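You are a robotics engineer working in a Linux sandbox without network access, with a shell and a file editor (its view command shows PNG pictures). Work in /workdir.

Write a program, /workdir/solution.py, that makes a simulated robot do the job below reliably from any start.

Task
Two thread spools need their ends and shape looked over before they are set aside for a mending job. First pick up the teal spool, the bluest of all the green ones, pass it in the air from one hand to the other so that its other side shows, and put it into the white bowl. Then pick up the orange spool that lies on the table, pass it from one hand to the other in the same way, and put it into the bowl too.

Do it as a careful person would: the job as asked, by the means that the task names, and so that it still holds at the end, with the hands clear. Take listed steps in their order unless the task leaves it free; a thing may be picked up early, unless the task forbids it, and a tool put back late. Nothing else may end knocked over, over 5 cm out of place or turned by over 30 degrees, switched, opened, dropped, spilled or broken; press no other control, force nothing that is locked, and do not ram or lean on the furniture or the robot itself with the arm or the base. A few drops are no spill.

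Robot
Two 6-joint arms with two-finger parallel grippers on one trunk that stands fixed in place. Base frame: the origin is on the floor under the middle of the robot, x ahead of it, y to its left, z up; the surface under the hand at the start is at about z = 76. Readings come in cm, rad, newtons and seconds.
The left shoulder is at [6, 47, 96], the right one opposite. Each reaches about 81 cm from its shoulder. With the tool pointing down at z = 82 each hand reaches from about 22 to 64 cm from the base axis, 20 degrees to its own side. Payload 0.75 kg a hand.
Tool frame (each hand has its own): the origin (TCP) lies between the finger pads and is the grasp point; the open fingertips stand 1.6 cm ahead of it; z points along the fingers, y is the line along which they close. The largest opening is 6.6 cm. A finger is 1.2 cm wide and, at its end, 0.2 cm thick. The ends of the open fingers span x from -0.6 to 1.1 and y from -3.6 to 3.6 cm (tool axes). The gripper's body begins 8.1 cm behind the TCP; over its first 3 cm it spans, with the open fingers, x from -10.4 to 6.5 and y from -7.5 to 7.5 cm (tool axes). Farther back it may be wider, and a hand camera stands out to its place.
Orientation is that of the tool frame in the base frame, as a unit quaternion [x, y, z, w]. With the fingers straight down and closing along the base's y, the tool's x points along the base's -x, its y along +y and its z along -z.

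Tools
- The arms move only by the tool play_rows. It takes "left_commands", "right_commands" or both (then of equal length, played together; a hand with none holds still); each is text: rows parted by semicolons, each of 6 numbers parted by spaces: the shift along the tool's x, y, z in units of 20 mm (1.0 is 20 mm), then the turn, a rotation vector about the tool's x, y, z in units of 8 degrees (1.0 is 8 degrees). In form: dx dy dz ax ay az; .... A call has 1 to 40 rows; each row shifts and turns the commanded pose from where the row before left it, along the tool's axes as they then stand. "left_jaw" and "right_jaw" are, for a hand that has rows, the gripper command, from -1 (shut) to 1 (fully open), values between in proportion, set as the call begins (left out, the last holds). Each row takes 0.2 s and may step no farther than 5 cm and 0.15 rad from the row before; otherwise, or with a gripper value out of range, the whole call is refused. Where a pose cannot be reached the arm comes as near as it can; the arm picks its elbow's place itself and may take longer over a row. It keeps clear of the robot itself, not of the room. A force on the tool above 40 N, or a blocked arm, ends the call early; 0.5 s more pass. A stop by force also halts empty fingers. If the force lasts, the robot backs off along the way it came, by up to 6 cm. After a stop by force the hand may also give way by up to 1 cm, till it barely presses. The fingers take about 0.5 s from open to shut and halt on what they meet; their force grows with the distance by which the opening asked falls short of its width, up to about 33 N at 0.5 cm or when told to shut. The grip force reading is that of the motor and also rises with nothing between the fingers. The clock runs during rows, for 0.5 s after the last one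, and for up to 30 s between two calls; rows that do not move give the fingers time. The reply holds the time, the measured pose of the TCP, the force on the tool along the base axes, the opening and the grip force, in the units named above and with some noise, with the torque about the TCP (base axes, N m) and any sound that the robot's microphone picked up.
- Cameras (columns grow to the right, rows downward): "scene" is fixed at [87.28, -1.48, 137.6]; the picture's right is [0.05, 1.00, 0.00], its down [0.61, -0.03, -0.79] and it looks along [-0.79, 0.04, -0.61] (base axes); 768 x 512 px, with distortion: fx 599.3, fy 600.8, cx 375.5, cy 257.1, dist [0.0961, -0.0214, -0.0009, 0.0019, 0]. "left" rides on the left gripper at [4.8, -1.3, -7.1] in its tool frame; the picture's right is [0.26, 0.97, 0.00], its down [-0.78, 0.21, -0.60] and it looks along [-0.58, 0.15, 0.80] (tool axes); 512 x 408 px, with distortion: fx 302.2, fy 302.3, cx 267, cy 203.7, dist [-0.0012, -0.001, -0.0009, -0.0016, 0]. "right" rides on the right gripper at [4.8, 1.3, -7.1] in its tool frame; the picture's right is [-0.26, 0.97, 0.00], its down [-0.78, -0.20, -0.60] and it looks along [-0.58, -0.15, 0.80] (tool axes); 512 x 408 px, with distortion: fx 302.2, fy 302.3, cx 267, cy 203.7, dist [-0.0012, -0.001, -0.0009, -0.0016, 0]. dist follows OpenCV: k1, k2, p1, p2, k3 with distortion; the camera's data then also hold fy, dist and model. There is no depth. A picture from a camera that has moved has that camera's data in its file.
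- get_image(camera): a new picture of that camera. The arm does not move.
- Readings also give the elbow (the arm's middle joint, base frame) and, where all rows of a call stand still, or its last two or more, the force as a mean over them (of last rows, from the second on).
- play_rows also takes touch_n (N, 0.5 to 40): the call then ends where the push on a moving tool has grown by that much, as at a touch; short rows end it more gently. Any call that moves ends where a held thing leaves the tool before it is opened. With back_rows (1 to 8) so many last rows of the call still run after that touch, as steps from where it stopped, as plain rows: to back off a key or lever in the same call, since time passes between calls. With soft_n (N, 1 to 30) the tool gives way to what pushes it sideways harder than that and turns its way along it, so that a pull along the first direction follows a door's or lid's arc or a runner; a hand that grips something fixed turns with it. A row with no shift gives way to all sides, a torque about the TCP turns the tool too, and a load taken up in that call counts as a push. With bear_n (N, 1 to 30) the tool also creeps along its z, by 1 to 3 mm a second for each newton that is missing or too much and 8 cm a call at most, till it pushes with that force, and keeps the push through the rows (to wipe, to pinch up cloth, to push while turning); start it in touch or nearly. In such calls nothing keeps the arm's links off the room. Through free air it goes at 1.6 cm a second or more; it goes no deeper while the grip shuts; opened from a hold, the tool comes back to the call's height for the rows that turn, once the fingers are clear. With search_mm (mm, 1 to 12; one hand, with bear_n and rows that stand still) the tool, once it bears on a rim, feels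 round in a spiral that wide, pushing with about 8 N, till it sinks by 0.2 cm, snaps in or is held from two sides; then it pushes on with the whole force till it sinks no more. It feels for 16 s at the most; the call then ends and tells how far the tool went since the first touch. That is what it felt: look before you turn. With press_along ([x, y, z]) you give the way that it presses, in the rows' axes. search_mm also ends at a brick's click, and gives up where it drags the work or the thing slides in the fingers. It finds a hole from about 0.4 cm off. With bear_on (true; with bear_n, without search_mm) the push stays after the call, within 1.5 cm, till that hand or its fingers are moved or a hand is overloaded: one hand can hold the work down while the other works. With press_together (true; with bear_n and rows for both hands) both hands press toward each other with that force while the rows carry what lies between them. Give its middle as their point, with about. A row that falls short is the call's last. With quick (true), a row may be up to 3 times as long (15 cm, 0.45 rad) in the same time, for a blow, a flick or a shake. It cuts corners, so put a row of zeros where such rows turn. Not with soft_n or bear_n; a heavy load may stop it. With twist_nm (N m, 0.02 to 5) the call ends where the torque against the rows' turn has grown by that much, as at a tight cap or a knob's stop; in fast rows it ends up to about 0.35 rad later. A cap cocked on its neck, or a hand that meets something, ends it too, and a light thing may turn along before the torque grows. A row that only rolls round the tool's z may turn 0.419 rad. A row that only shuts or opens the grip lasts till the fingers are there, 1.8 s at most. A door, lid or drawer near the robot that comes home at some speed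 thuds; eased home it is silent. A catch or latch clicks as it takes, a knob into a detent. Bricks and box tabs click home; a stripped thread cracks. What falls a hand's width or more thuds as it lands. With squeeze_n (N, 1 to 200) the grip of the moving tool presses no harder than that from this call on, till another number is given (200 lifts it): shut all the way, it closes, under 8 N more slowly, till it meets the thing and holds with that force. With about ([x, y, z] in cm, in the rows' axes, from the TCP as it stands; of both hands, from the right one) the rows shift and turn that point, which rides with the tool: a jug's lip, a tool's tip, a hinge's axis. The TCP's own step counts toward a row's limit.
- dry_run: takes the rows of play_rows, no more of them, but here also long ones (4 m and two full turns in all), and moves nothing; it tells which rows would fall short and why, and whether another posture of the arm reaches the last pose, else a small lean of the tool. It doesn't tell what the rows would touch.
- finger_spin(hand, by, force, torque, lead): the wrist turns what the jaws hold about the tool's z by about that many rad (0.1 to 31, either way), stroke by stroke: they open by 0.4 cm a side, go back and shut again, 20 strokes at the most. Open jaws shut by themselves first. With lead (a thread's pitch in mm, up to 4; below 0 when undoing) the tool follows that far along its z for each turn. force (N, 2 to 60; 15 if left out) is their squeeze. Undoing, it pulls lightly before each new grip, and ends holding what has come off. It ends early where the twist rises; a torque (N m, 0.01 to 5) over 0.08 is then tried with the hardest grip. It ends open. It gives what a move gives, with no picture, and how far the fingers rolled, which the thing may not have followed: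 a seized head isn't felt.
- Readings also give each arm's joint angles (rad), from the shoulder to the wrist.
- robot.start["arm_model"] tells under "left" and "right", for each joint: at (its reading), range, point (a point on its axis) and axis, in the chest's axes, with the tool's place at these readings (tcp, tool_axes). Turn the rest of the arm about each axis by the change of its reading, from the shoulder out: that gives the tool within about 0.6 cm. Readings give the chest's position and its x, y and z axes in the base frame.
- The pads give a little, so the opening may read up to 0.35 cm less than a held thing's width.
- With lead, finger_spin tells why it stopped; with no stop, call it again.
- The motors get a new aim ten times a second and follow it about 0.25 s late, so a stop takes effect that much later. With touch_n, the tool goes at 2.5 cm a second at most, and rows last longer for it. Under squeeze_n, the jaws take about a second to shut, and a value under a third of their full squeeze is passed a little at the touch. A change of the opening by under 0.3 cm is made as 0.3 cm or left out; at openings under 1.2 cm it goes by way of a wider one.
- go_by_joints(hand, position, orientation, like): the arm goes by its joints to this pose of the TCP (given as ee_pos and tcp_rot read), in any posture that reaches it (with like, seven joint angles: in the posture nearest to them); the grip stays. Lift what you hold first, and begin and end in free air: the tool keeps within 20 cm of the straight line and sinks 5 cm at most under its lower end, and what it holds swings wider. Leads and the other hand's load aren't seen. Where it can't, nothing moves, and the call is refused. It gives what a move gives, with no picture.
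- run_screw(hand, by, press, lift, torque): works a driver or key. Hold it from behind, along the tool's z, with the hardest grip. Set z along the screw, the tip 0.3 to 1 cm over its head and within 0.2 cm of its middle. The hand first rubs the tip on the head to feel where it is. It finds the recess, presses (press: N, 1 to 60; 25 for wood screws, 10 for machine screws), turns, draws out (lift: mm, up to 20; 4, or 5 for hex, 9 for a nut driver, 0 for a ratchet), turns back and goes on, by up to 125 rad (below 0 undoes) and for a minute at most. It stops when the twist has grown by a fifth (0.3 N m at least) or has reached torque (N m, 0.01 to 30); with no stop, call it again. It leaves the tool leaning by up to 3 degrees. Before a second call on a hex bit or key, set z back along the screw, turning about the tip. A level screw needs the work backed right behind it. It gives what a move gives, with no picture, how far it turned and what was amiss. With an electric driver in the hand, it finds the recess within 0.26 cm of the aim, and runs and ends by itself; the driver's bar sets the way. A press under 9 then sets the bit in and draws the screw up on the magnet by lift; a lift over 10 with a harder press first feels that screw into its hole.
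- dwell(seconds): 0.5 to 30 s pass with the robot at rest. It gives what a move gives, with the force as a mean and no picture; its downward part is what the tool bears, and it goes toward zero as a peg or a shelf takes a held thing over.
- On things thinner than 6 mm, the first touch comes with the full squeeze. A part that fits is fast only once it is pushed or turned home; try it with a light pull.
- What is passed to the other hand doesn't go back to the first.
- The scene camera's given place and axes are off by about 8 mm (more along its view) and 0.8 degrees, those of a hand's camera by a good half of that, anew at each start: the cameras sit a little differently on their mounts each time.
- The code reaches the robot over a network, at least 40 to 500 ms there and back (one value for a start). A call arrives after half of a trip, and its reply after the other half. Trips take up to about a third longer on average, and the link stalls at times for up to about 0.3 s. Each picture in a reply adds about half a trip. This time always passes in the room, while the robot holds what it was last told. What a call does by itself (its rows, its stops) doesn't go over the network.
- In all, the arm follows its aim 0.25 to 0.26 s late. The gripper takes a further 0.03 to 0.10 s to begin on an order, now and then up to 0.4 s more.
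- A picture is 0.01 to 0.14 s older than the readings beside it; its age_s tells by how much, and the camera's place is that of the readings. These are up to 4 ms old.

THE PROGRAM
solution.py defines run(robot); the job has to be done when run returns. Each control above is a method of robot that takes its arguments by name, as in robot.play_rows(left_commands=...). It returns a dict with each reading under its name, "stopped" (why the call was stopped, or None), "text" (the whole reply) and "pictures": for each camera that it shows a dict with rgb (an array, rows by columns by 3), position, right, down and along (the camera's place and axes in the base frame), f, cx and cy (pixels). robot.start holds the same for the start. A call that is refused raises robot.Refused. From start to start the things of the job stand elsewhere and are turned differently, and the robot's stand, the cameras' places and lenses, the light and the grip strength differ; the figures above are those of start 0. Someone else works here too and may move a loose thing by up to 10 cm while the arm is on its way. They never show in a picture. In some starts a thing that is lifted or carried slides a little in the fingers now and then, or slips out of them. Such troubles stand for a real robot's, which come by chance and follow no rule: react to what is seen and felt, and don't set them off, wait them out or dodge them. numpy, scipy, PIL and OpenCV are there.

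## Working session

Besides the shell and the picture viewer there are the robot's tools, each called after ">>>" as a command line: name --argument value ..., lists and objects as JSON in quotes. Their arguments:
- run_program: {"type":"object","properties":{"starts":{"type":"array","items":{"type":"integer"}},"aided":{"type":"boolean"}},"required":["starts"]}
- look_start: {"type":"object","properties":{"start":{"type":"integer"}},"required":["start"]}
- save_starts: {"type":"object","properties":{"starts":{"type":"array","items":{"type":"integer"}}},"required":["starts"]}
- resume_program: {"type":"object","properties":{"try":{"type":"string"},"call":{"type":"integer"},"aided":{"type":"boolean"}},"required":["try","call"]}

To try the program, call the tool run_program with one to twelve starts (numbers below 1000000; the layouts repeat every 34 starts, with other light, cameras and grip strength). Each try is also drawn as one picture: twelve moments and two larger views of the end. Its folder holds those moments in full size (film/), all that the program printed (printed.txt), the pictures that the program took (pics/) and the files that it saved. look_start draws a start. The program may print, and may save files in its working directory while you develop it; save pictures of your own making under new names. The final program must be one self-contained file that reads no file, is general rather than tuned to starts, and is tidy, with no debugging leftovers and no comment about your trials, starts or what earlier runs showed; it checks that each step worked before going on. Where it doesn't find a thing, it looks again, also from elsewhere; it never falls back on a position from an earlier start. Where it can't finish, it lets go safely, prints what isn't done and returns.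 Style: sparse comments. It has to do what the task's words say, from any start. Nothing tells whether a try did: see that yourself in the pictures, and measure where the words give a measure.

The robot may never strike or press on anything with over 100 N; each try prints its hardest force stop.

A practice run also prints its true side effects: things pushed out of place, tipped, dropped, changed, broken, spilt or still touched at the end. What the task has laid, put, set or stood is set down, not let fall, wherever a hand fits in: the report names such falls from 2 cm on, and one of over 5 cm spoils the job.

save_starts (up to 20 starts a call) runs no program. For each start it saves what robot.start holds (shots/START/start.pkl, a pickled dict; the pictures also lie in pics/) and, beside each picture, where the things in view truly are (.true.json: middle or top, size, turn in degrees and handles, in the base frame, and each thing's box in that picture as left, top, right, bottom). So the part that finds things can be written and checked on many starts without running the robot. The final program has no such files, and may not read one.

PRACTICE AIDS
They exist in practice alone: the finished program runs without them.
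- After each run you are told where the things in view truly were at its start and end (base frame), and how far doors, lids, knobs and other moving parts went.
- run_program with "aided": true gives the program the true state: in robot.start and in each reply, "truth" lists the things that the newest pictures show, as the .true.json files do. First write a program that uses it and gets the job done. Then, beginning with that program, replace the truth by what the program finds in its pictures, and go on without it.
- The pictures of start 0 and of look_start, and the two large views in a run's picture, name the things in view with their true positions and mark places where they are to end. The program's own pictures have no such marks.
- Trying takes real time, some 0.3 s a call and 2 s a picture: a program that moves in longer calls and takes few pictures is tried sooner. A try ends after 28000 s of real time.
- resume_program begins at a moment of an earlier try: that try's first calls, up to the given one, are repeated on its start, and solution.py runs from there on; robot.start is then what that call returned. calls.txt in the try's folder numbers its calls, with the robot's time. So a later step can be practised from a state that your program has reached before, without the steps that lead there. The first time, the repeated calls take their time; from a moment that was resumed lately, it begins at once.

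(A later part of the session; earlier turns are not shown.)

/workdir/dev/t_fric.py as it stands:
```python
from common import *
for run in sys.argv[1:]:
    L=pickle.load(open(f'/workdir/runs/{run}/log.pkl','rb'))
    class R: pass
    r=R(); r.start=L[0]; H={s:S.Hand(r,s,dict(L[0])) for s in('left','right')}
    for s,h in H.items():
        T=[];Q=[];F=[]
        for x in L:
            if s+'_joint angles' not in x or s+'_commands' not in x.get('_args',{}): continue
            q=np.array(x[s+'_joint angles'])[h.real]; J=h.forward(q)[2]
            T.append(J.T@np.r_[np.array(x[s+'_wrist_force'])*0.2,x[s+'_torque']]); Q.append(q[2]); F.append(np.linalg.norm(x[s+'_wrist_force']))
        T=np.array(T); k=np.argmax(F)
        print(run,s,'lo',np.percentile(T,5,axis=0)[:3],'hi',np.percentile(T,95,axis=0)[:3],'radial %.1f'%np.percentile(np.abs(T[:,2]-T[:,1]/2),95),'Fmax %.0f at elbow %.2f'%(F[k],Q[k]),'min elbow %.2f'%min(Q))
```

>>> run_program --starts '[0,1,3,6]' --aided true

```text
start 0: the program ran to its end; ended at 26 s after 22 calls; force stops 0; side effects: spool c1 is still touched; picture: runs/007_start0/film.png
truly, at the start (base frame, cm): thread spool middle [44.6, -8.4, 77.8], turned -60.0 degrees; damping bowl middle [32.9, 3.1, 78.6], turned -79.0 degrees; thread spool middle [44.5, 5.5, 77.4], turned -60.0 degrees; button middle [54.7, -21.2, 76.6], turned -90.0 degrees; button middle [55.8, -23.9, 76.6], turned -40.0 degrees; moss green thread spool middle [56.8, 17.8, 77.5], turned 34.0 degrees; button tray middle [57.0, -25.0, 76.9], turned -87.0 degrees; button middle [58.9, -21.6, 76.6], turned 60.0 degrees; button middle [54.9, -28.7, 76.6], turned 10.0 degrees; button middle [57.4, -26.2, 76.6], turned 110.0 degrees; forest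 green thread spool middle [59.6, 19.5, 77.5], turned 33.0 degrees; forest green thread spool middle [60.1, 9.4, 77.5], turned 33.0 degrees; taped bottle green thread spool middle [60.9, 1.6, 77.7], turned 34.0 degrees; leaf green thread spool middle [64.0, -3.1, 77.7], turned 33.0 degrees; button middle [59.2, -28.8, 76.6], turned 160.0 degrees; lint roller middle [61.9, 29.6, 78.5], turned 1.0 degrees
truly, at the end (base frame, cm): thread spool middle [31.8, -35.9, 97.1], turned -91.0 degrees; damping bowl middle [32.9, 3.1, 78.6], turned -79.0 degrees; thread spool middle [44.5, 5.5, 77.4], turned -60.0 degrees; felt patch middle [57.0, 38.5, 76.1], turned -85.0 degrees; lint roller middle [61.9, 29.6, 78.5], turned 1.0 degrees; button tray middle [57.0, -25.0, 76.9], turned -87.0 degrees; button middle [59.2, -28.8, 76.6], turned 160.0 degrees; moss green thread spool middle [56.8, 17.8, 77.5], turned 34.0 degrees; forest green thread spool middle [59.6, 19.5, 77.5], turned 33.0 degrees; stitch pattern dial middle [64.4, 55.1, 89.5], turned to -60.0 degrees (shut -60.0, open 60.0); power switch middle [60.5, 56.1, 79.6], slid to 0.0 (shut 0.0, open 2.2); tape dispenser middle [67.0, -38.0, 78.7], turned -8.0 degrees; lint roller drum middle [67.8, 29.7, 78.5], turned to 0.0 degrees (shut 0.0, open 360.0); sticky tape roll middle [69.2, -38.3, 80.5], turned -8.0 degrees; sponge middle [66.5, -47.0, 77.6]; felt patch middle [68.8, 38.0, 76.1], turned -91.0 degrees
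truly, parts that move: stitch pattern dial turns from -60 (shut) to 60 (open) degrees: -60 at the start, -60 to -60 on the way, -60 at the end; power switch slides from 0 (shut) to 22 (open) mm: 0 at the start, 0 to 0 on the way, 0 at the end; lint roller drum turns from 0 (shut) to 360 (open) degrees: 0 at the start, 0 to 0 on the way, 0 at the end
teal spool: the right hand can't reach there
teal spool: the right hand can't reach there
teal spool: the right hand can't reach there
teal spool: the right hand can't reach there
teal spool: the right hand can't reach there
teal spool: the right hand can't reach there
teal spool: the right hand can't reach there
teal spool: the right hand can't reach there
not done

start 1: the program ran to its end; ended at 147 s after 80 calls; force stops 0; side effects: spool orange is still touched; picture: runs/007_start1/film.png
truly, at the start (base frame, cm): thread spool middle [49.6, -8.4, 77.8], turned -60.0 degrees; damping bowl middle [35.8, 8.4, 78.6], turned 59.0 degrees; thread spool middle [49.5, 5.5, 77.4], turned -60.0 degrees; button middle [59.7, -21.2, 76.6], turned -90.0 degrees; button middle [60.8, -23.9, 76.6], turned -40.0 degrees; button middle [59.9, -28.7, 76.6], turned 10.0 degrees; button tray middle [62.0, -25.0, 76.9], turned -87.0 degrees; button middle [62.4, -26.2, 76.6], turned 110.0 degrees; button middle [63.9, -21.6, 76.6], turned 60.0 degrees; button middle [64.2, -28.8, 76.6], turned 160.0 degrees; moss green thread spool middle [61.8, 17.8, 77.5], turned 34.0 degrees; tailors chalk middle [60.2, -36.9, 76.3], turned -70.0 degrees; forest green thread spool middle [64.6, 19.5, 77.5], turned 33.0 degrees; forest green thread spool middle [65.1, 9.4, 77.5], turned 33.0 degrees; taped bottle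 green thread spool middle [65.9, 1.6, 77.7], turned 34.0 degrees; leaf green thread spool middle [69.0, -3.1, 77.7], turned 33.0 degrees
truly, at the end (base frame, cm): thread spool middle [34.7, 8.3, 78.5], turned -91.0 degrees; damping bowl middle [34.7, 9.0, 78.6], turned 59.0 degrees; thread spool middle [31.3, -36.2, 97.5], turned -94.0 degrees; tailors chalk middle [60.2, -36.9, 76.3], turned -70.0 degrees; felt patch middle [62.1, 38.5, 76.1], turned -85.0 degrees; lint roller middle [66.9, 29.6, 78.5], turned 1.0 degrees; moss green thread spool middle [61.8, 17.8, 77.5], turned 34.0 degrees; forest green thread spool middle [64.6, 19.5, 77.5], turned 33.0 degrees; power switch middle [65.6, 56.1, 79.6], slid to 0.0 (shut 0.0, open 2.2)
truly, parts that move: power switch slides from 0 (shut) to 22 (open) mm: 0 at the start, 0 to 0 on the way, 0 at the end; stitch length dial turns from -60 (shut) to 60 (open) degrees: -20 at the start, -20 to -20 on the way, -20 at the end
teal spool: it isn't where it was
orange spool: the right hand can't reach there
orange spool: the right hand can't reach there
orange spool: the right hand can't reach there
orange spool: the right hand can't reach there
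orange spool: the right hand can't reach there
orange spool: the right hand can't reach there
orange spool: the right hand can't reach there
orange spool: the right hand can't reach there
not done

start 3: the program ran to its end; ended at 167 s after 84 calls; force stops 0; side effects: none; picture: runs/007_start3/film.png
truly, at the start (base frame, cm): thread spool middle [44.6, -3.4, 77.8], turned -60.0 degrees; damping bowl middle [31.3, 9.4, 78.6], turned 171.0 degrees; thread spool middle [44.5, 10.5, 77.4], turned -60.0 degrees; moss green thread spool middle [56.8, 22.8, 77.5], turned 34.0 degrees; forest green thread spool middle [59.6, 24.5, 77.5], turned 33.0 degrees; lint roller middle [61.9, 34.6, 78.5], turned 1.0 degrees; button middle [54.7, -16.2, 76.6], turned -90.0 degrees; forest green thread spool middle [60.1, 14.4, 77.5], turned 33.0 degrees; button middle [55.8, -18.9, 76.6], turned -40.0 degrees; forest green thread spool middle [62.8, 15.8, 77.5], turned 33.0 degrees; button middle [54.9, -23.7, 76.6], turned 10.0 degrees; button tray middle [57.0, -20.0, 76.9], turned -87.0 degrees; button middle [58.9, -16.6, 76.6], turned 60.0 degrees; felt patch middle [57.1, 43.5, 76.1], turned -85.0 degrees; button middle [57.4, -21.2, 76.6], turned 110.0 degrees; taped forest green thread spool middle [65.4, 17.6, 77.6], turned 33.0 degrees
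truly, at the end (base frame, cm): thread spool middle [31.6, 10.3, 78.5], turned -92.0 degrees; damping bowl middle [31.4, 9.3, 78.6], turned 171.0 degrees; thread spool middle [30.6, 7.1, 78.7], turned -102.0 degrees; tailors chalk middle [55.2, -31.9, 76.3], turned -70.0 degrees; button middle [54.9, -23.7, 76.6], turned 10.0 degrees; button middle [55.8, -18.9, 76.6], turned -40.0 degrees; button middle [57.4, -21.2, 76.6], turned 110.0 degrees; button tray middle [57.0, -20.0, 76.9], turned -87.0 degrees; button middle [59.2, -23.8, 76.6], turned 160.0 degrees; button middle [54.7, -16.2, 76.6], turned -90.0 degrees; button middle [58.9, -16.6, 76.6], turned 60.0 degrees; tape dispenser middle [67.0, -33.0, 78.7], turned -8.0 degrees; sponge middle [66.5, -42.0, 77.6]; pressing mat middle [55.0, -62.0, 76.6], turned -89.0 degrees; linen square middle [55.4, -62.3, 77.3], its own corners [[42.0, -50.2, 77.3], [42.8, -73.9, 77.4], [67.1, -73.6, 77.3], [66.4, -49.9, 77.4]], 100% lying open; sticky tape roll middle [69.2, -33.3, 80.5], turned -8.0 degrees
truly, parts that move: snap press lever turns from 0 (shut) to 32 (open) degrees: -0 at the start, -0 to -0 on the way, -0 at the end; lint roller drum turns from 0 (shut) to 360 (open) degrees: 0 at the start, 0 to 0 on the way, 0 at the end

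start 6: the program ran to its end; ended at 161 s after 89 calls; force stops 0; side effects: none; picture: runs/007_start6/film.png
truly, at the start (base frame, cm): thread spool middle [49.6, -13.4, 77.8], turned -60.0 degrees; damping bowl middle [36.1, 9.1, 78.6], turned 147.0 degrees; thread spool middle [49.5, 0.5, 77.4], turned -60.0 degrees; button middle [59.7, -26.2, 76.6], turned -90.0 degrees; moss green thread spool middle [61.8, 12.8, 77.5], turned 34.0 degrees; button middle [60.8, -28.9, 76.6], turned -40.0 degrees
truly, at the end (base frame, cm): thread spool middle [36.0, 9.8, 78.5], turned -88.0 degrees; damping bowl middle [35.9, 8.7, 78.6], turned 149.0 degrees; thread spool middle [35.8, 6.5, 78.6], turned -85.0 degrees; button middle [59.9, -33.7, 76.6], turned 10.0 degrees; tailors chalk middle [60.2, -41.9, 76.3], turned -70.0 degrees; button middle [59.7, -26.2, 76.6], turned -90.0 degrees; button middle [60.8, -28.9, 76.6], turned -40.0 degrees; button tray middle [62.0, -30.0, 76.9], turned -87.0 degrees; button middle [62.4, -31.2, 76.6], turned 110.0 degrees; button middle [64.2, -33.8, 76.6], turned 160.0 degrees; lint roller middle [66.9, 24.6, 78.5], turned 1.0 degrees; button middle [63.9, -26.6, 76.6], turned 60.0 degrees; moss green thread spool middle [61.8, 12.8, 77.5], turned 34.0 degrees
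truly, parts that move: stitch pattern dial turns from -60 (shut) to 60 (open) degrees: -60 at the start, -60 to -60 on the way, -60 at the end; lint roller drum turns from 0 (shut) to 360 (open) degrees: 0 at the start, 0 to 0 on the way, 0 at the end
```

```bash
cd /workdir; wc -l src/*; for s in 0 1; do echo == $s; grep -v truth runs/007_start$s/notes.txt | cut -c1-200 | head -70; done; cd dev; python3 t_fric.py 007_start{0,1,3,6}
```

```text
  107 src/a_head.py
  227 src/b_vision.py
   51 src/c_bowl.py
  207 src/d_hand.py
  102 src/e_plan.py
  265 src/f_job.py
   60 src/z_dev.py
 1019 total
== 0
[1 t=0] bowl score 0.85 share 1.00 scale 1.00
[1 t=0] bowl from afar [32.97  2.99 81.  ]
[2 t=0] search Sight(centre=array([44.55, -8.35, 77.58]), axis=array([0.86, 0.51, 0.  ]), hue=157.53282165527344)
[2 t=0] plans [np.float64(inf), np.float64(0.13)]
[6 t=7] hover right Sight(centre=array([45.16, -8.34, 77.73]), axis=array([0.83, 0.56, 0.01]), hue=156.9918212890625)
[6 t=7] grip [0. 0. 0.] 0.1499999999999999 cost 0.05
[9 t=11] station [0.5, 0, -4.2] miss [0.26 0.4  0.07] centre [44.7  -8.14 77.63] axis [ 1.   -0.01 -0.01] hue 157
[11 t=14] station [0, 0, 0] miss [ 0.04  0.17 -0.  ] centre [44.45 -7.91 77.63] axis [ 1.   -0.01  0.03] hue 157
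[14 t=18] in hand right [-1.57 -0.13  1.1 ] [ 0.77  0.05 -0.64] 3.31
[14 t=18] PRINT teal spool: the right hand can't reach there
[15 t=18] in hand right [-1.55 -0.17  1.07] [ 0.76  0.08 -0.64] 3.31
[15 t=18] PRINT teal spool: the right hand can't reach there
[16 t=18] in hand right [-1.56 -0.13  1.09] [ 0.77  0.06 -0.64] 3.31
[16 t=18] PRINT teal spool: the right hand can't reach there
[17 t=18] in hand right [-1.54 -0.1   1.09] [ 0.76  0.04 -0.65] 3.31
[17 t=18] PRINT teal spool: the right hand can't reach there
[18 t=18] in hand right [-1.55 -0.2   1.08] [ 0.77  0.1  -0.63] 3.31
[18 t=18] PRINT teal spool: the right hand can't reach there
[19 t=18] in hand right [-1.54 -0.16  1.06] [ 0.76  0.08 -0.64] 3.31
[19 t=18] PRINT teal spool: the right hand can't reach there
[20 t=18] in hand right [-1.54 -0.17  1.07] [ 0.76  0.08 -0.64] 3.31
[20 t=18] PRINT teal spool: the right hand can't reach there
[21 t=18] in hand right [-1.54 -0.16  1.07] [ 0.76  0.08 -0.64] 3.31
[21 t=18] PRINT teal spool: the right hand can't reach there
[21 t=18] PRINT not done
[22 t=26] END
== 1
[1 t=0] bowl score 0.94 share 1.00 scale 1.03
[1 t=0] bowl from afar [36.36 10.14 81.  ]
[2 t=0] search Sight(centre=array([50.68, -7.15, 78.64]), axis=array([0.87, 0.48, 0.05]), hue=157.047119140625)
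[2 t=0] plans [np.float64(inf), np.float64(0.61)]
[6 t=8] hover right Sight(centre=array([49.5 , -7.96, 77.77]), axis=array([ 0.89,  0.46, -0.  ]), hue=158.13450622558594)
[6 t=8] grip [  0. -10.   0.] 0.1499999999999999 cost 0.47
[9 t=12] PRINT teal spool: it isn't where it was
[11 t=15] bowl score 0.47 share 0.50 scale 0.92
[13 t=20] bowl score 0.92 share 1.00 scale 1.03
[13 t=20] bowl from afar [36.51 10.14 81.  ]
[14 t=20] search Sight(centre=array([ 52.98, -12.71,  78.28]), axis=array([-0.08, -1.  , -0.01]), hue=157.64828491210938)
[14 t=20] plans [np.float64(inf), np.float64(0.88)]
[17 t=26] hover right Sight(centre=array([ 52.18, -13.66,  77.72]), axis=array([ 0.13,  0.99, -0.01]), hue=158.48297119140625)
[17 t=26] grip [ 0. -5.  0.] 0.1499999999999999 cost 0.42
[20 t=32] station [0.5, 0, -4.2] miss [ 0.37  0.04 -0.08] centre [ 52.   -13.78  77.77] axis [ 1.   -0.   -0.09] hue 158
[22 t=36] station [0, 0, 0] miss [0.11 0.1  0.2 ] centre [ 51.93 -13.86  77.79] axis [ 1.    0.   -0.08] hue 157
[25 t=41] in hand right [-0.98  0.02  0.35] [ 0.99 -0.   -0.14] 3.35
[29 t=54] standoff Sight(centre=array([44.46, -0.2 , 91.62]), axis=array([1.  , 0.05, 0.03]), hue=156.45838928222656)
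[30 t=54] in hand right [-0.96  0.04  0.44] [ 1.   -0.02 -0.08] 3.38
[32 t=58] station [0.6, 0, -4.5] miss [0.01 1.3  0.35] centre [44.18 -0.6  92.12] axis [ 0.99  0.01 -0.14] hue 157
[34 t=61] station [0.6, 0, -4.5] miss [ 0.26 -0.02 -0.09] centre [44.25 -0.54 92.15] axis [ 0.99  0.02 -0.16] hue 156
[36 t=64] station [0, 0, 0] miss [-0.02  0.06 -0.  ] centre [44.3  -0.61 92.46] axis [ 0.99 -0.   -0.14] hue 156
[37 t=66] both 3.38 3.38
[41 t=76] in hand left [-1.26 -0.    0.61] [ 1.    0.01 -0.08] 3.38
[43 t=85] in hand left [-1.3  -0.    0.62] [ 0.99  0.01 -0.12] 3.38
[43 t=85] bowl score 0.37 share 0.43 scale 0.98
[43 t=85] bowl seen [36.54  8.05 80.66]
[45 t=89] in hand left [-1.32  0.01  0.67] [ 1.    0.02 -0.09] 3.38
[45 t=89] bowl score 0.38 share 0.43 scale 1.01
[45 t=89] bowl seen [36.    7.81 80.78]
[45 t=89] release at [ 0.    0.9  -2.06] x [-1.  0.  0.] z [ 0.  0. -1.]
[48 t=96] release miss [-0.05  0.12 -0.12]
[55 t=105] bowl score 0.83 share 0.94 scale 0.98
[55 t=105] bowl seen [36.58  8.17 80.44]
[55 t=105] in bowl teal spool (array([-0.12,  0.91, -2.29]), array([1.  , 0.01, 0.03]), 157)
[56 t=105] bowl score 0.86 share 0.94 scale 1.00
[56 t=105] bowl from afar [36.22 10.44 81.  ]
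[57 t=105] search Sight(centre=array([50.28,  7.58, 77.27]), axis=array([ 0.86,  0.51, -0.02]), hue=23.83913803100586)
[57 t=105] plans [np.float64(2.67), np.float64(2.32)]
[61 t=116] hover right Sight(centre=array([49.3 ,  6.06, 77.28]), axis=array([ 0.88,  0.48, -0.02]), hue=22.82438087463379)
[61 t=116] grip [  0. -40.   0.] 0.44999999999999996 cost 1.81
[64 t=121] station [0.5, 0, -4.2] miss [-0.2  -0.08 -0.09] centre [49.27  6.01 77.35] axis [ 0.78  0.   -0.63] hue 20
[66 t=126] station [0, 0, 0] miss [ 0.43  0.3  -0.04] centre [49.32  5.96 77.4 ] axis [ 0.78 -0.01 -0.63] hue 20
[68 t=129] station [0, 0, 0] miss [ 0.24 -0.21 -0.02] centre [49.26  5.95 77.39] axis [ 0.76  0.   -0.65] hue 19
[71 t=134] in hand right [-0.65 -0.05  1.32] [ 0.74  0.03 -0.67] 2.76
[71 t=134] PRINT orange spool: the right hand can't reach there
[73 t=138] in hand right [-0.64 -0.06  1.34] [ 0.75  0.03 -0.66] 2.76
[73 t=138] PRINT orange spool: the right hand can't reach there
[74 t=138] in hand right [-0.65 -0.06  1.34] [ 0.75  0.03 -0.66] 2.76
[74 t=138] PRINT orange spool: the right hand can't reach there
[75 t=138] in hand right [-0.64 -0.06  1.33] [ 0.75  0.03 -0.66] 2.76
[75 t=138] PRINT orange spool: the right hand can't reach there
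[76 t=138] in hand right [-0.64 -0.06  1.33] [ 0.75  0.03 -0.66] 2.76
[76 t=138] PRINT orange spool: the right hand can't reach there
[77 t=138] in hand right [-0.64 -0.06  1.34] [ 0.75  0.03 -0.66] 2.76
[77 t=138] PRINT orange spool: the right hand can't reach there
[78 t=138] in hand right [-0.65 -0.06  1.34] [ 0.75  0.03 -0.66] 2.76
[78 t=138] PRINT orange spool: the right hand can't reach there
[79 t=138] in hand right [-0.65 -0.06  1.35] [ 0.75  0.03 -0.66] 2.76
[79 t=138] PRINT orange spool: the right hand can't reach there
[79 t=138] PRINT not done
[80 t=147] END
007_start0 left lo [ 0.23 -0.36 -5.14] hi [ 0.23 -0.36 -5.14] radial 5.0 Fmax 16 at elbow 2.10 min elbow 2.10
007_start0 right lo [-0.71 -0.68 -2.82] hi [0.4  3.96 6.77] radial 5.7 Fmax 23 at elbow 1.14 min elbow 1.06
007_start1 left lo [-1.38 -3.07 -4.46] hi [2.89 4.28 2.45] radial 4.4 Fmax 21 at elbow 1.45 min elbow 1.28
007_start1 right lo [-1.7  -2.87 -4.09] hi [0.6  5.58 5.71] radial 4.8 Fmax 21 at elbow 1.14 min elbow 0.89
007_start3 left lo [-2.74 -3.08 -4.19] hi [1.23 4.35 5.49] radial 4.9 Fmax 21 at elbow 1.19 min elbow 1.14
007_start3 right lo [-2.46 -4.15 -5.47] hi [2.47 4.99 6.29] radial 5.4 Fmax 26 at elbow 1.04 min elbow 1.02
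007_start6 left lo [-2.34 -2.76 -5.68] hi [3.31 4.32 3.34] radial 5.5 Fmax 26 at elbow 1.16 min elbow 1.16
007_start6 right lo [-2.62 -5.82 -4.57] hi [0.88 5.89 5.85] radial 5.1 Fmax 23 at elbow 1.22 min elbow 1.03
```

```bash
cd /workdir; for s in 3 6; do echo == $s; cat runs/007_start$s/notes.txt | sed "s/'thread', //g; s/'dampin', //; s/array//g" | cut -c1-170 | grep -v 'truth scene' | grep -A12 'release at'; done
```

```text
== 3
[32 t=65] release at [-0.    1.05 -1.99] x [-1.  0.  0.] z [ 0.  0. -1.]
[35 t=72] release miss [ 0.15 -0.1   0.44]
[36 t=72]    truth left [([31.6, 9.8, 78.5]), ([31.4, 9.3, 78.6]), ([44.5, 10.5, 77.4])]
[38 t=75]    truth left [([31.6, 9.8, 78.5]), ([31.4, 9.3, 78.6]), ([44.5, 10.5, 77.4])]
[42 t=82]    truth left [([31.6, 9.8, 78.5]), ([31.4, 9.3, 78.6]), ([44.5, 10.5, 77.4])]
[42 t=82] bowl score 0.61 share 0.87 scale 0.99
[42 t=82] bowl seen [31.6  10.89 79.88]
[42 t=82] in bowl teal spool (([-0.33, -0.04, -1.45]), ([ 1.  , -0.01, -0.05]), 156)
[43 t=82] bowl score 0.76 share 0.86 scale 0.95
[43 t=82] bowl from afar [30.5   8.68 81.  ]
[44 t=82] search Sight(centre=([44.27,  9.49, 76.44]), axis=([0.82, 0.57, 0.05]), hue=23.85500717163086)
[44 t=82] plans [np.float64(1.16), np.float64(2.81)]
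[47 t=88]    truth left [([31.6, 9.8, 78.5]), ([31.4, 9.3, 78.6]), ([44.5, 10.5, 77.4])]
--
[73 t=146] release at [-0.   -1.5   0.01] x [-0.98  0.   -0.17] z [ 0.17  0.28 -0.95]
[76 t=153] release miss [0.15 0.17 0.55]
[77 t=153]    truth right [([31.6, 10.0, 78.5]), ([31.4, 9.3, 78.6]), ([31.5, 7.8, 81.3])]
[79 t=154]    truth right [([31.6, 10.2, 78.5]), ([31.4, 9.3, 78.6]), ([31.6, 7.7, 80.5])]
[83 t=162]    truth right [([31.6, 10.3, 78.5]), ([31.4, 9.3, 78.6]), ([30.6, 7.1, 78.7])]
[83 t=162] bowl score 0.64 share 0.85 scale 1.00
[83 t=162] bowl seen [31.75  8.15 80.49]
[83 t=162] in bowl teal spool (([ 0.13,  1.07, -2.62]), ([ 1.  , -0.01, -0.01]), 156)
[83 t=162] in bowl orange spool (([-0.66, -2.19, -2.39]), ([ 0.98, -0.01, -0.19]), 22)
[84 t=167] END
== 6
[34 t=64] release at [ 0.    0.9  -2.05] x [-1.  0.  0.] z [ 0.  0. -1.]
[37 t=71] release miss [ 0.04 -0.13  0.01]
[38 t=71]    truth left [([36.1, 9.6, 79.0]), ([36.1, 9.1, 78.6]), ([49.5, 0.5, 77.4])]
[40 t=72]    truth left [([36.0, 9.7, 78.5]), ([36.1, 9.1, 78.6]), ([49.5, 0.5, 77.4])]
[44 t=78]    truth left [([36.0, 9.7, 78.5]), ([36.1, 9.1, 78.6]), ([49.5, 0.5, 77.4])]
[44 t=78] bowl score 0.62 share 0.71 scale 0.99
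[44 t=78] bowl seen [35.73  9.4  80.79]
[44 t=78] in bowl teal spool (([ 0.07,  0.68, -2.58]), ([ 1.  , -0.02, -0.03]), 158)
[45 t=78] bowl score 0.76 share 1.00 scale 0.98
[45 t=78] bowl from afar [36.69  9.84 81.  ]
[46 t=78] search Sight(centre=([48.43,  0.74, 76.46]), axis=([0.87, 0.49, 0.06]), hue=25.665084838867188)
[46 t=78] plans [np.float64(4.53), np.float64(1.27)]
[50 t=87]    truth right [([36.0, 9.7, 78.5]), ([36.1, 9.1, 78.6]), ([49.5, 0.5, 77.4])]
--
[78 t=143] release at [ 0.45 -2.4  -1.13] x [-0.94  0.    0.34] z [-0.34 -0.14 -0.93]
[81 t=149] release miss [-0.05 -0.05  0.09]
[82 t=149]    truth left [([36.0, 9.7, 78.5]), ([36.1, 9.1, 78.6]), ([36.5, 6.4, 80.0])]
[84 t=151]    truth left [([36.0, 9.8, 78.5]), ([36.0, 8.7, 78.6]), ([35.9, 6.5, 78.6])]
[88 t=157]    truth left [([36.0, 9.8, 78.5]), ([35.9, 8.7, 78.6]), ([35.8, 6.5, 78.6])]
[88 t=157] bowl score 0.69 share 0.73 scale 0.98
[88 t=157] bowl seen [35.79  8.82 80.64]
[88 t=157] in bowl teal spool (([ 0.07,  1.06, -1.9 ]), ([ 1.  , -0.02, -0.01]), 157)
[88 t=157] in bowl orange spool (([-0.26, -2.28, -2.32]), ([ 1.  ,  0.02, -0.07]), 21)
[89 t=161] END
```

```bash
cd /workdir; ls; cat build.sh; wc -l src/*; cat src/a_head.py src/b_vision.py
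```

```text
__pycache__
build.sh
dev
pics
runs
shots
solution.py
src
start0
#!/bin/bash
# usage: build.sh dev|final
cd /workdir
if [ "$1" = final ]; then cat src/[a-y]_*.py | grep -v '# DEV$' > solution.py; else cat src/[a-z]_*.py > solution.py; fi
python3 -m py_compile solution.py && wc -l solution.py
  107 src/a_head.py
  227 src/b_vision.py
   51 src/c_bowl.py
  207 src/d_hand.py
  102 src/e_plan.py
  265 src/f_job.py
   60 src/z_dev.py
 1019 total
"""Pass the teal spool, then the orange one, from hand to hand and lay them in the white bowl.

Lengths are in cm and angles in rad. A pose is a pair (position, rotation matrix).
"""
import itertools
from collections import namedtuple

import cv2
import numpy as np
from scipy.ndimage import map_coordinates
from scipy.optimize import least_squares
from scipy.spatial.transform import Rotation

TABLE_Z = 76.0
BASE_PLATE_X, BASE_PLATE_Z = 22.0, 85.0
UP = np.array([0.0, 0.0, 1.0])
DOWNWARD = np.diag([-1.0, 1.0, -1.0])

# Radius and half length of the wound thread, and the band of hues that it may show.
Spool = namedtuple("Spool", "name radius half hues")
TEAL = Spool("teal spool", 1.75, 2.33, (110, 185))
ORANGE = Spool("orange spool", 1.45, 2.28, (14, 40))
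SPOOL_EDGE = 0.2
SPOOL_GIVE = 0.7
CORE_HALF = 2.9
TEAL_HUE = 150
SURE_TEAL_HUE = 155

BOWL_RADIUS = 5.9
BOWL_HEIGHT = 5.0
BOWL_LIP = 0.3
# Radii of the bowl's inside and their heights.
BOWL_PROFILE = ([2.4, 3.8, 4.6, 5.1, 5.45, 5.65], [0.75, 1.15, 1.7, 2.6, 3.85, 5.1])

# How far each joint trails its command when it turns down, and up.
JOINT_SLACK = [[-0.003, -0.028, -0.012, -0.003, -0.007, -0.003], [0.003, 0.015, 0.009, 0.004, 0.007, 0.004]]
MIN_ELBOW = 0.3
STRETCHED_ELBOW = 1.1
WRIST_TO_TCP = 20.0
EASY_REACH, REACH = 54.0, 58.6

MAX_OPENING = 6.6
PAD_X = 0.33
# Three outline edges of a finger in the tool frame; y counts from its pad outward.
FINGER_EDGES = np.array([[[0.874, 0.301, 1.6], [1.512, 1.604, -1.5]],
                         [[0.8, 0.0, 1.6], [-0.05, 0.0, 1.6]],
                         [[-0.092, 0.0, 1.6], [-1.733, 0.448, -3.0]]])

HOVER = np.array([2.5, 0.0, -11.0])
LIFT = 9.0
OVERLOOK = 9.0
RELEASE_GAP = 0.5
RELEASE_HEIGHT = 0.2
ATTEMPTS = 8

# A spool as seen: its middle, its axis and its hue.
Sight = namedtuple("Sight", "centre axis hue")
# How a hand takes a spool: its lean, how far from the middle, and how far ahead of the TCP the axis lies.
Grip = namedtuple("Grip", "lean offset depth opening")


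class Failure(Exception):
    """A step that didn't work."""


def unit(v):
    v = np.asarray(v, float)
    return v / np.linalg.norm(v)


def turn(vector):
    return Rotation.from_rotvec(vector).as_matrix()


def turn_between(a, b):
    """Rotation vector, in the axes of a, that takes a to b."""
    return Rotation.from_matrix(a.T @ b).as_rotvec()


def frame(x, z):
    """Rotation with this x axis and a z axis as near to z as that allows."""
    x = unit(x)
    y = unit(np.cross(z, x))
    return np.column_stack([x, y, np.cross(x, y)])


def across(axis):
    return frame(axis, np.eye(3)[np.argmin(np.abs(axis))])[:, 1:].T


def shifted(pose, shift):
    return pose[0] + pose[1] @ shift, pose[1]


def heading(angle):
    return np.array([np.cos(angle), np.sin(angle), 0.0])


def sample(image, pixels):
    return map_coordinates(image, [pixels[..., 1], pixels[..., 0]], order=1, cval=np.nan)


def tame(residuals):
    """Residuals of a fit with the pull of outliers taken away."""
    return np.sign(residuals) * np.sqrt(np.log1p(residuals ** 2))


# ---------------------------------------------------------------- seeing

def white_point(rgb):
    pixels = rgb.reshape(-1, 3)[::7].astype(np.float32)
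    high, low = pixels.max(1), pixels.min(1)
    pale = (high < 250) & (high - low < 0.35 * high)
    pixels = pixels[pale & (high >= np.percentile(high[pale], 60))]
    return np.median(pixels / pixels.mean(1, keepdims=True), axis=0)


def camera_pose(picture):
    axes = np.column_stack([picture["right"], picture["down"], picture["along"]])
    return np.array(picture["position"], float), Rotation.from_matrix(axes).as_matrix()


class View:
    """A white-balanced picture and the pose of its camera."""

    def __init__(self, picture, white, pose):
        self.position, self.axes = pose
        self.focal = float(picture["f"])
        self.matrix = np.array([[self.focal, 0, picture["cx"]],
                                [0, picture.get("fy", self.focal), picture["cy"]], [0, 0, 1]], float)
        self.dist = np.array(picture.get("dist", np.zeros(5)), float)
        self.rgb = picture["rgb"].astype(np.float32) / white.astype(np.float32)
        hsv = cv2.cvtColor(cv2.GaussianBlur(self.rgb, (0, 0), 1.2), cv2.COLOR_RGB2HSV)
        self.hue, self.saturation, self.value = np.moveaxis(hsv, 2, 0)
        self.size = np.array(self.hue.shape[::-1])

    def project(self, points):
        local = (points - self.position) @ self.axes
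        depth = np.maximum(local[..., 2], 0.5)
        x, y = local[..., 0] / depth, local[..., 1] / depth
        k1, k2, p1, p2, k3 = self.dist
        r2 = np.minimum(x * x + y * y, 1.5)
        gain = 1 + r2 * (k1 + r2 * (k2 + r2 * k3))
        bent = np.stack([x * gain + 2 * p1 * x * y + p2 * (r2 + 2 * x * x),
                         y * gain + 2 * p2 * x * y + p1 * (r2 + 2 * y * y)], -1)
        return bent * self.matrix.diagonal()[:2] + self.matrix[:2, 2]

    def rays(self, pixels):
        flat = cv2.undistortPoints(np.array(pixels, float).reshape(-1, 1, 2), self.matrix, self.dist)
        rays = np.column_stack([flat.reshape(-1, 2), np.ones(len(flat))]) @ self.axes.T
        return rays / np.linalg.norm(rays, axis=1, keepdims=True)

    def on_level(self, pixels, z):
        rays = self.rays(pixels)
        return self.position + rays * ((z - self.position[2]) / np.minimum(rays[:, 2:], -1e-3))

    def shows(self, pixels, margin=3):
        return np.all((pixels >= margin) & (pixels <= self.size - 1 - margin), axis=-1)


def peak_offsets(strength, offsets):
    """Where each row of strength peaks, to a fraction of a step, and how high."""
    strength = np.nan_to_num(strength)
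    top = strength.max(1)
    near = np.abs(offsets - offsets[strength.argmax(1), None]) <= 1.5
    weight = np.maximum(strength - 0.5 * top[:, None], 0) * near + 1e-9
    return weight @ offsets / weight.sum(1), top


def finger_outline(view, half_opening):
    """Pixels along the fingers' edges in a view given in the tool frame, with outward normals."""
    pixels, normals = [], []
    for side in (-1, 1):
        place = lambda p: view.project((p + [0, half_opening, 0]) * [1, side, 1])
        inside = place(np.array([0.1, 0.1, 0.3]))
        for (a, b), span in zip(FINGER_EDGES, ((0.06, 1, 20), (0.25, 0.75, 6), (0.06, 1, 20))):
            edge = place(a + np.linspace(*span)[:, None] * (b - a))
            normal = unit((edge[-1] - edge[0])[::-1] * [1, -1])
            pixels.append(edge)
            normals.append(np.tile(normal * np.sign(normal @ (edge[0] - inside)), (len(edge), 1)))
    return np.vstack(pixels), np.vstack(normals)


def fit_mount(view, half_opening):
    """The camera's true pose in the tool frame, from the outline of the fingers; None if unclear."""
    position, axes = view.position, view.axes
    light = cv2.GaussianBlur(view.rgb.max(2), (0, 0), 0.7)
    spread = np.array([0.4, 0.4, 0.4, 0.005, 0.005, 0.005])

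    def outline(x):
        view.position, view.axes = position + x[:3], axes @ turn(x[3:])
        return finger_outline(view, half_opening)

    x = np.zeros(6)
    for reach in (45, 25, 10, 4, 3):
        pixels, normals = outline(x)
        offsets = np.arange(-reach, reach + 0.1, 0.5)
        along = lambda shift: sample(light, pixels[:, None] + (offsets + shift)[:, None] * normals[:, None])
        found, top = peak_offsets(np.log((along(1) + 10) / (along(-1) + 10)) * (along(1) > 60), offsets)
        seen = top > 0.25
        targets = pixels + found[:, None] * normals
        miss = lambda x: np.sum((outline(x)[0] - targets) * normals, axis=1)[seen]
        x = least_squares(lambda x: np.r_[0.4 * tame(miss(x) / max(0.5, reach / 8)), x / spread],
                          x, x_scale=spread, max_nfev=15).x
    if np.sum(np.abs(miss(x)) < 1) < 45:
        return None
    return view.position, view.axes


def spool_points(spool, centre, axis):
    angles = np.linspace(0, 2 * np.pi, 36, endpoint=False)
    ring = np.column_stack([np.cos(angles), np.sin(angles)]) @ across(axis)
    return np.vstack([centre + ring * (spool.radius - SPOOL_EDGE * (1 - np.cos(a)))
                      + end * axis * (spool.half - SPOOL_EDGE * (1 - np.sin(a)))
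                      for a in np.linspace(0, np.pi / 2, 3) for end in (-1, 1)])


def outside_hull(pixels, cloud):
    """How far each pixel lies outside the convex hull of a cloud of pixels."""
    corners = cloud[cv2.convexHull(cloud.astype(np.float32), returnPoints=False).ravel()]
    normals = (np.roll(corners, -1, 0) - corners)[:, ::-1] * [1, -1]
    normals /= np.linalg.norm(normals, axis=1, keepdims=True) + 1e-9
    return (pixels @ normals.T - np.sum(corners * normals, 1)).max(1)


def largest_patch(mask):
    mask = cv2.morphologyEx(mask.astype(np.uint8), cv2.MORPH_OPEN, np.ones((3, 3), np.uint8))
    labels = cv2.connectedComponents(mask, connectivity=4)[1]
    return labels == 1 + np.bincount(labels.ravel(), minlength=2)[1:].argmax()


def colour_blobs(view, spool, distance, count=4):
    """Patches of the spool's colour as (mask, hue); of green ones the bluest comes first."""
    width = 2 * spool.radius * view.focal / distance
    window = int(np.clip(0.45 * width, 5, 61)) | 1
    chroma = view.saturation * view.value
    free = ((view.saturation > (0.33 if spool is TEAL else 0.5)) & (chroma > 8)
            & (view.hue > spool.hues[0]) & (view.hue < spool.hues[1]))
    merit = 3 * (view.hue - spool.hues[0]) if spool is TEAL else 200 * view.saturation.clip(0, 1)
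    for _ in range(count):
        smooth = cv2.medianBlur(np.where(free, merit + 1, 0).astype(np.uint8), window) * free
        if smooth.max() == 0:
            return
        seed = np.unravel_index(smooth.argmax(), smooth.shape)
        mask = free & (merit > smooth[seed] - 36.0) if spool is TEAL else free
        mask = cv2.morphologyEx(mask.astype(np.uint8), cv2.MORPH_OPEN, np.ones((3, 3), np.uint8))
        cv2.circle(mask, (int(seed[1]), int(seed[0])), window // 4, 1, -1)
        labels = cv2.connectedComponents(mask, connectivity=4)[1]
        blob = labels == labels[seed]
        free = free & (cv2.dilate(blob.astype(np.uint8), np.ones((5, 5), np.uint8)) == 0)
        # Leave out the glow that the thread throws on what is near it.
        blob = largest_patch(blob & (chroma > 0.33 * np.median(chroma[blob]))
                             & (view.saturation > 0.72 * np.median(view.saturation[blob])))
        if blob.sum() > max(30, 0.1 * width ** 2):
            yield blob, float(np.median(view.hue[blob]))


def blob_outline(view, blob):
    """The convex part of a blob's outline, to a fraction of a pixel."""
    contour = max(cv2.findContours(blob.astype(np.uint8), cv2.RETR_EXTERNAL, cv2.CHAIN_APPROX_NONE)[0], key=len)
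    pixels = contour.reshape(-1, 2).astype(float)
    normals = (np.roll(pixels, 4, 0) - np.roll(pixels, -4, 0))[:, ::-1] * [1, -1]
    normals /= np.linalg.norm(normals, axis=1, keepdims=True) + 1e-9
    keep = view.shows(pixels, 5) & (outside_hull(pixels, pixels) > -1.5 - len(pixels) / 300)
    pixels, normals = pixels[keep], normals[keep]
    tint = view.rgb[blob].mean(0)
    tint = cv2.GaussianBlur(view.rgb @ unit(tint - tint.mean()).astype(np.float32), (0, 0), 1.0)
    offsets = np.arange(-2.5, 3.1, 0.25)
    along = lambda shift: sample(tint, pixels[:, None] + (offsets + shift)[:, None] * normals[:, None])
    if len(pixels):
        pixels = pixels + (peak_offsets(along(-1) - along(1), offsets)[0][:, None] + 0.3) * normals
    return pixels[::1 + len(pixels) // 150]


def fit_spool(view, spool, outline, centre, axis, height_spread, slope_spread):
    """Fit the spool's shape to an outline: (cost, centre, axis, share of its rim that was seen)."""
    sideways = across(axis)
    pose = lambda x: (centre + x[:3], unit(axis + x[3:] @ sideways))
    miss = lambda x: outside_hull(outline, view.project(spool_points(spool, *pose(x))))
    scale = 0.7 + np.ptp(outline, axis=0).max() / 200
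    weight = 5 / np.sqrt(len(outline))

    def residuals(x, slack):
        return np.r_[weight * tame(miss(x) / (scale * slack)), x[:2] / 8, x[2] / height_spread,
                     (pose(x)[1][2] - axis[2]) / slope_spread]

    x = np.zeros(5)
    for slack in (6, 1):
        result = least_squares(residuals, x, args=(slack,), x_scale=[1, 1, 1, 0.3, 0.3], max_nfev=15)
        x = result.x
    rim = view.project(spool_points(spool, *pose(x)))
    spokes = outline[np.abs(miss(x)) < 1.5 * scale] - rim.mean(0)
    sectors = np.unique(np.floor(np.arctan2(spokes[:, 1], spokes[:, 0]) * 12 / np.pi))
    return result.cost, *pose(x), len(sectors) / 24


def find_lying(view, spool, accept, distance, height=None, spread=1.5):
    """The spool where it lies; accept tells which places may be taken for it."""
    level = TABLE_Z + spool.radius if height is None else height
    for blob, hue in colour_blobs(view, spool, distance):
        if spool is TEAL and hue < TEAL_HUE:
            continue
        ground = view.on_level(np.argwhere(blob)[::5, ::-1], level)
        centre = ground.mean(0)
        outline = blob_outline(view, blob)
        if not accept(centre) or len(outline) < 20:
            continue
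        long_way = np.linalg.svd(ground - centre, full_matrices=False)[2][0]
        angle = np.arctan2(long_way[1], long_way[0])
        fits = [fit_spool(view, spool, outline, centre, heading(angle + a), spread, 0.1)
                for a in (0, np.pi / 3, -np.pi / 3)]
        cost, centre, axis, share = min(fits, key=lambda fit: fit[0])
        if share >= 0.55 and abs(centre[2] - level) < 3 * spread:
            return Sight(centre, axis, hue)
    return None


def find_held(view, spool, centre, axis, leeway):
    """The spool in the air, within leeway of where it is expected."""
    distance = np.linalg.norm(centre - view.position)
    fits = []
    for blob, hue in colour_blobs(view, spool, distance, count=3):
        outline = blob_outline(view, blob)
        if len(outline) < 20:
            continue
        start = view.position + distance * view.rays(np.argwhere(blob).mean(0)[::-1])[0]
        if np.linalg.norm(start - centre) > leeway + 1:
            continue
        cost, found, way, share = fit_spool(view, spool, outline, start, axis, 8, 1)
        if share >= 0.5 and np.linalg.norm(found - centre) < leeway:
            fits.append((cost, Sight(found, way * np.sign(way @ axis), hue)))
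    return min(fits, key=lambda fit: fit[0])[1] if fits else None
```

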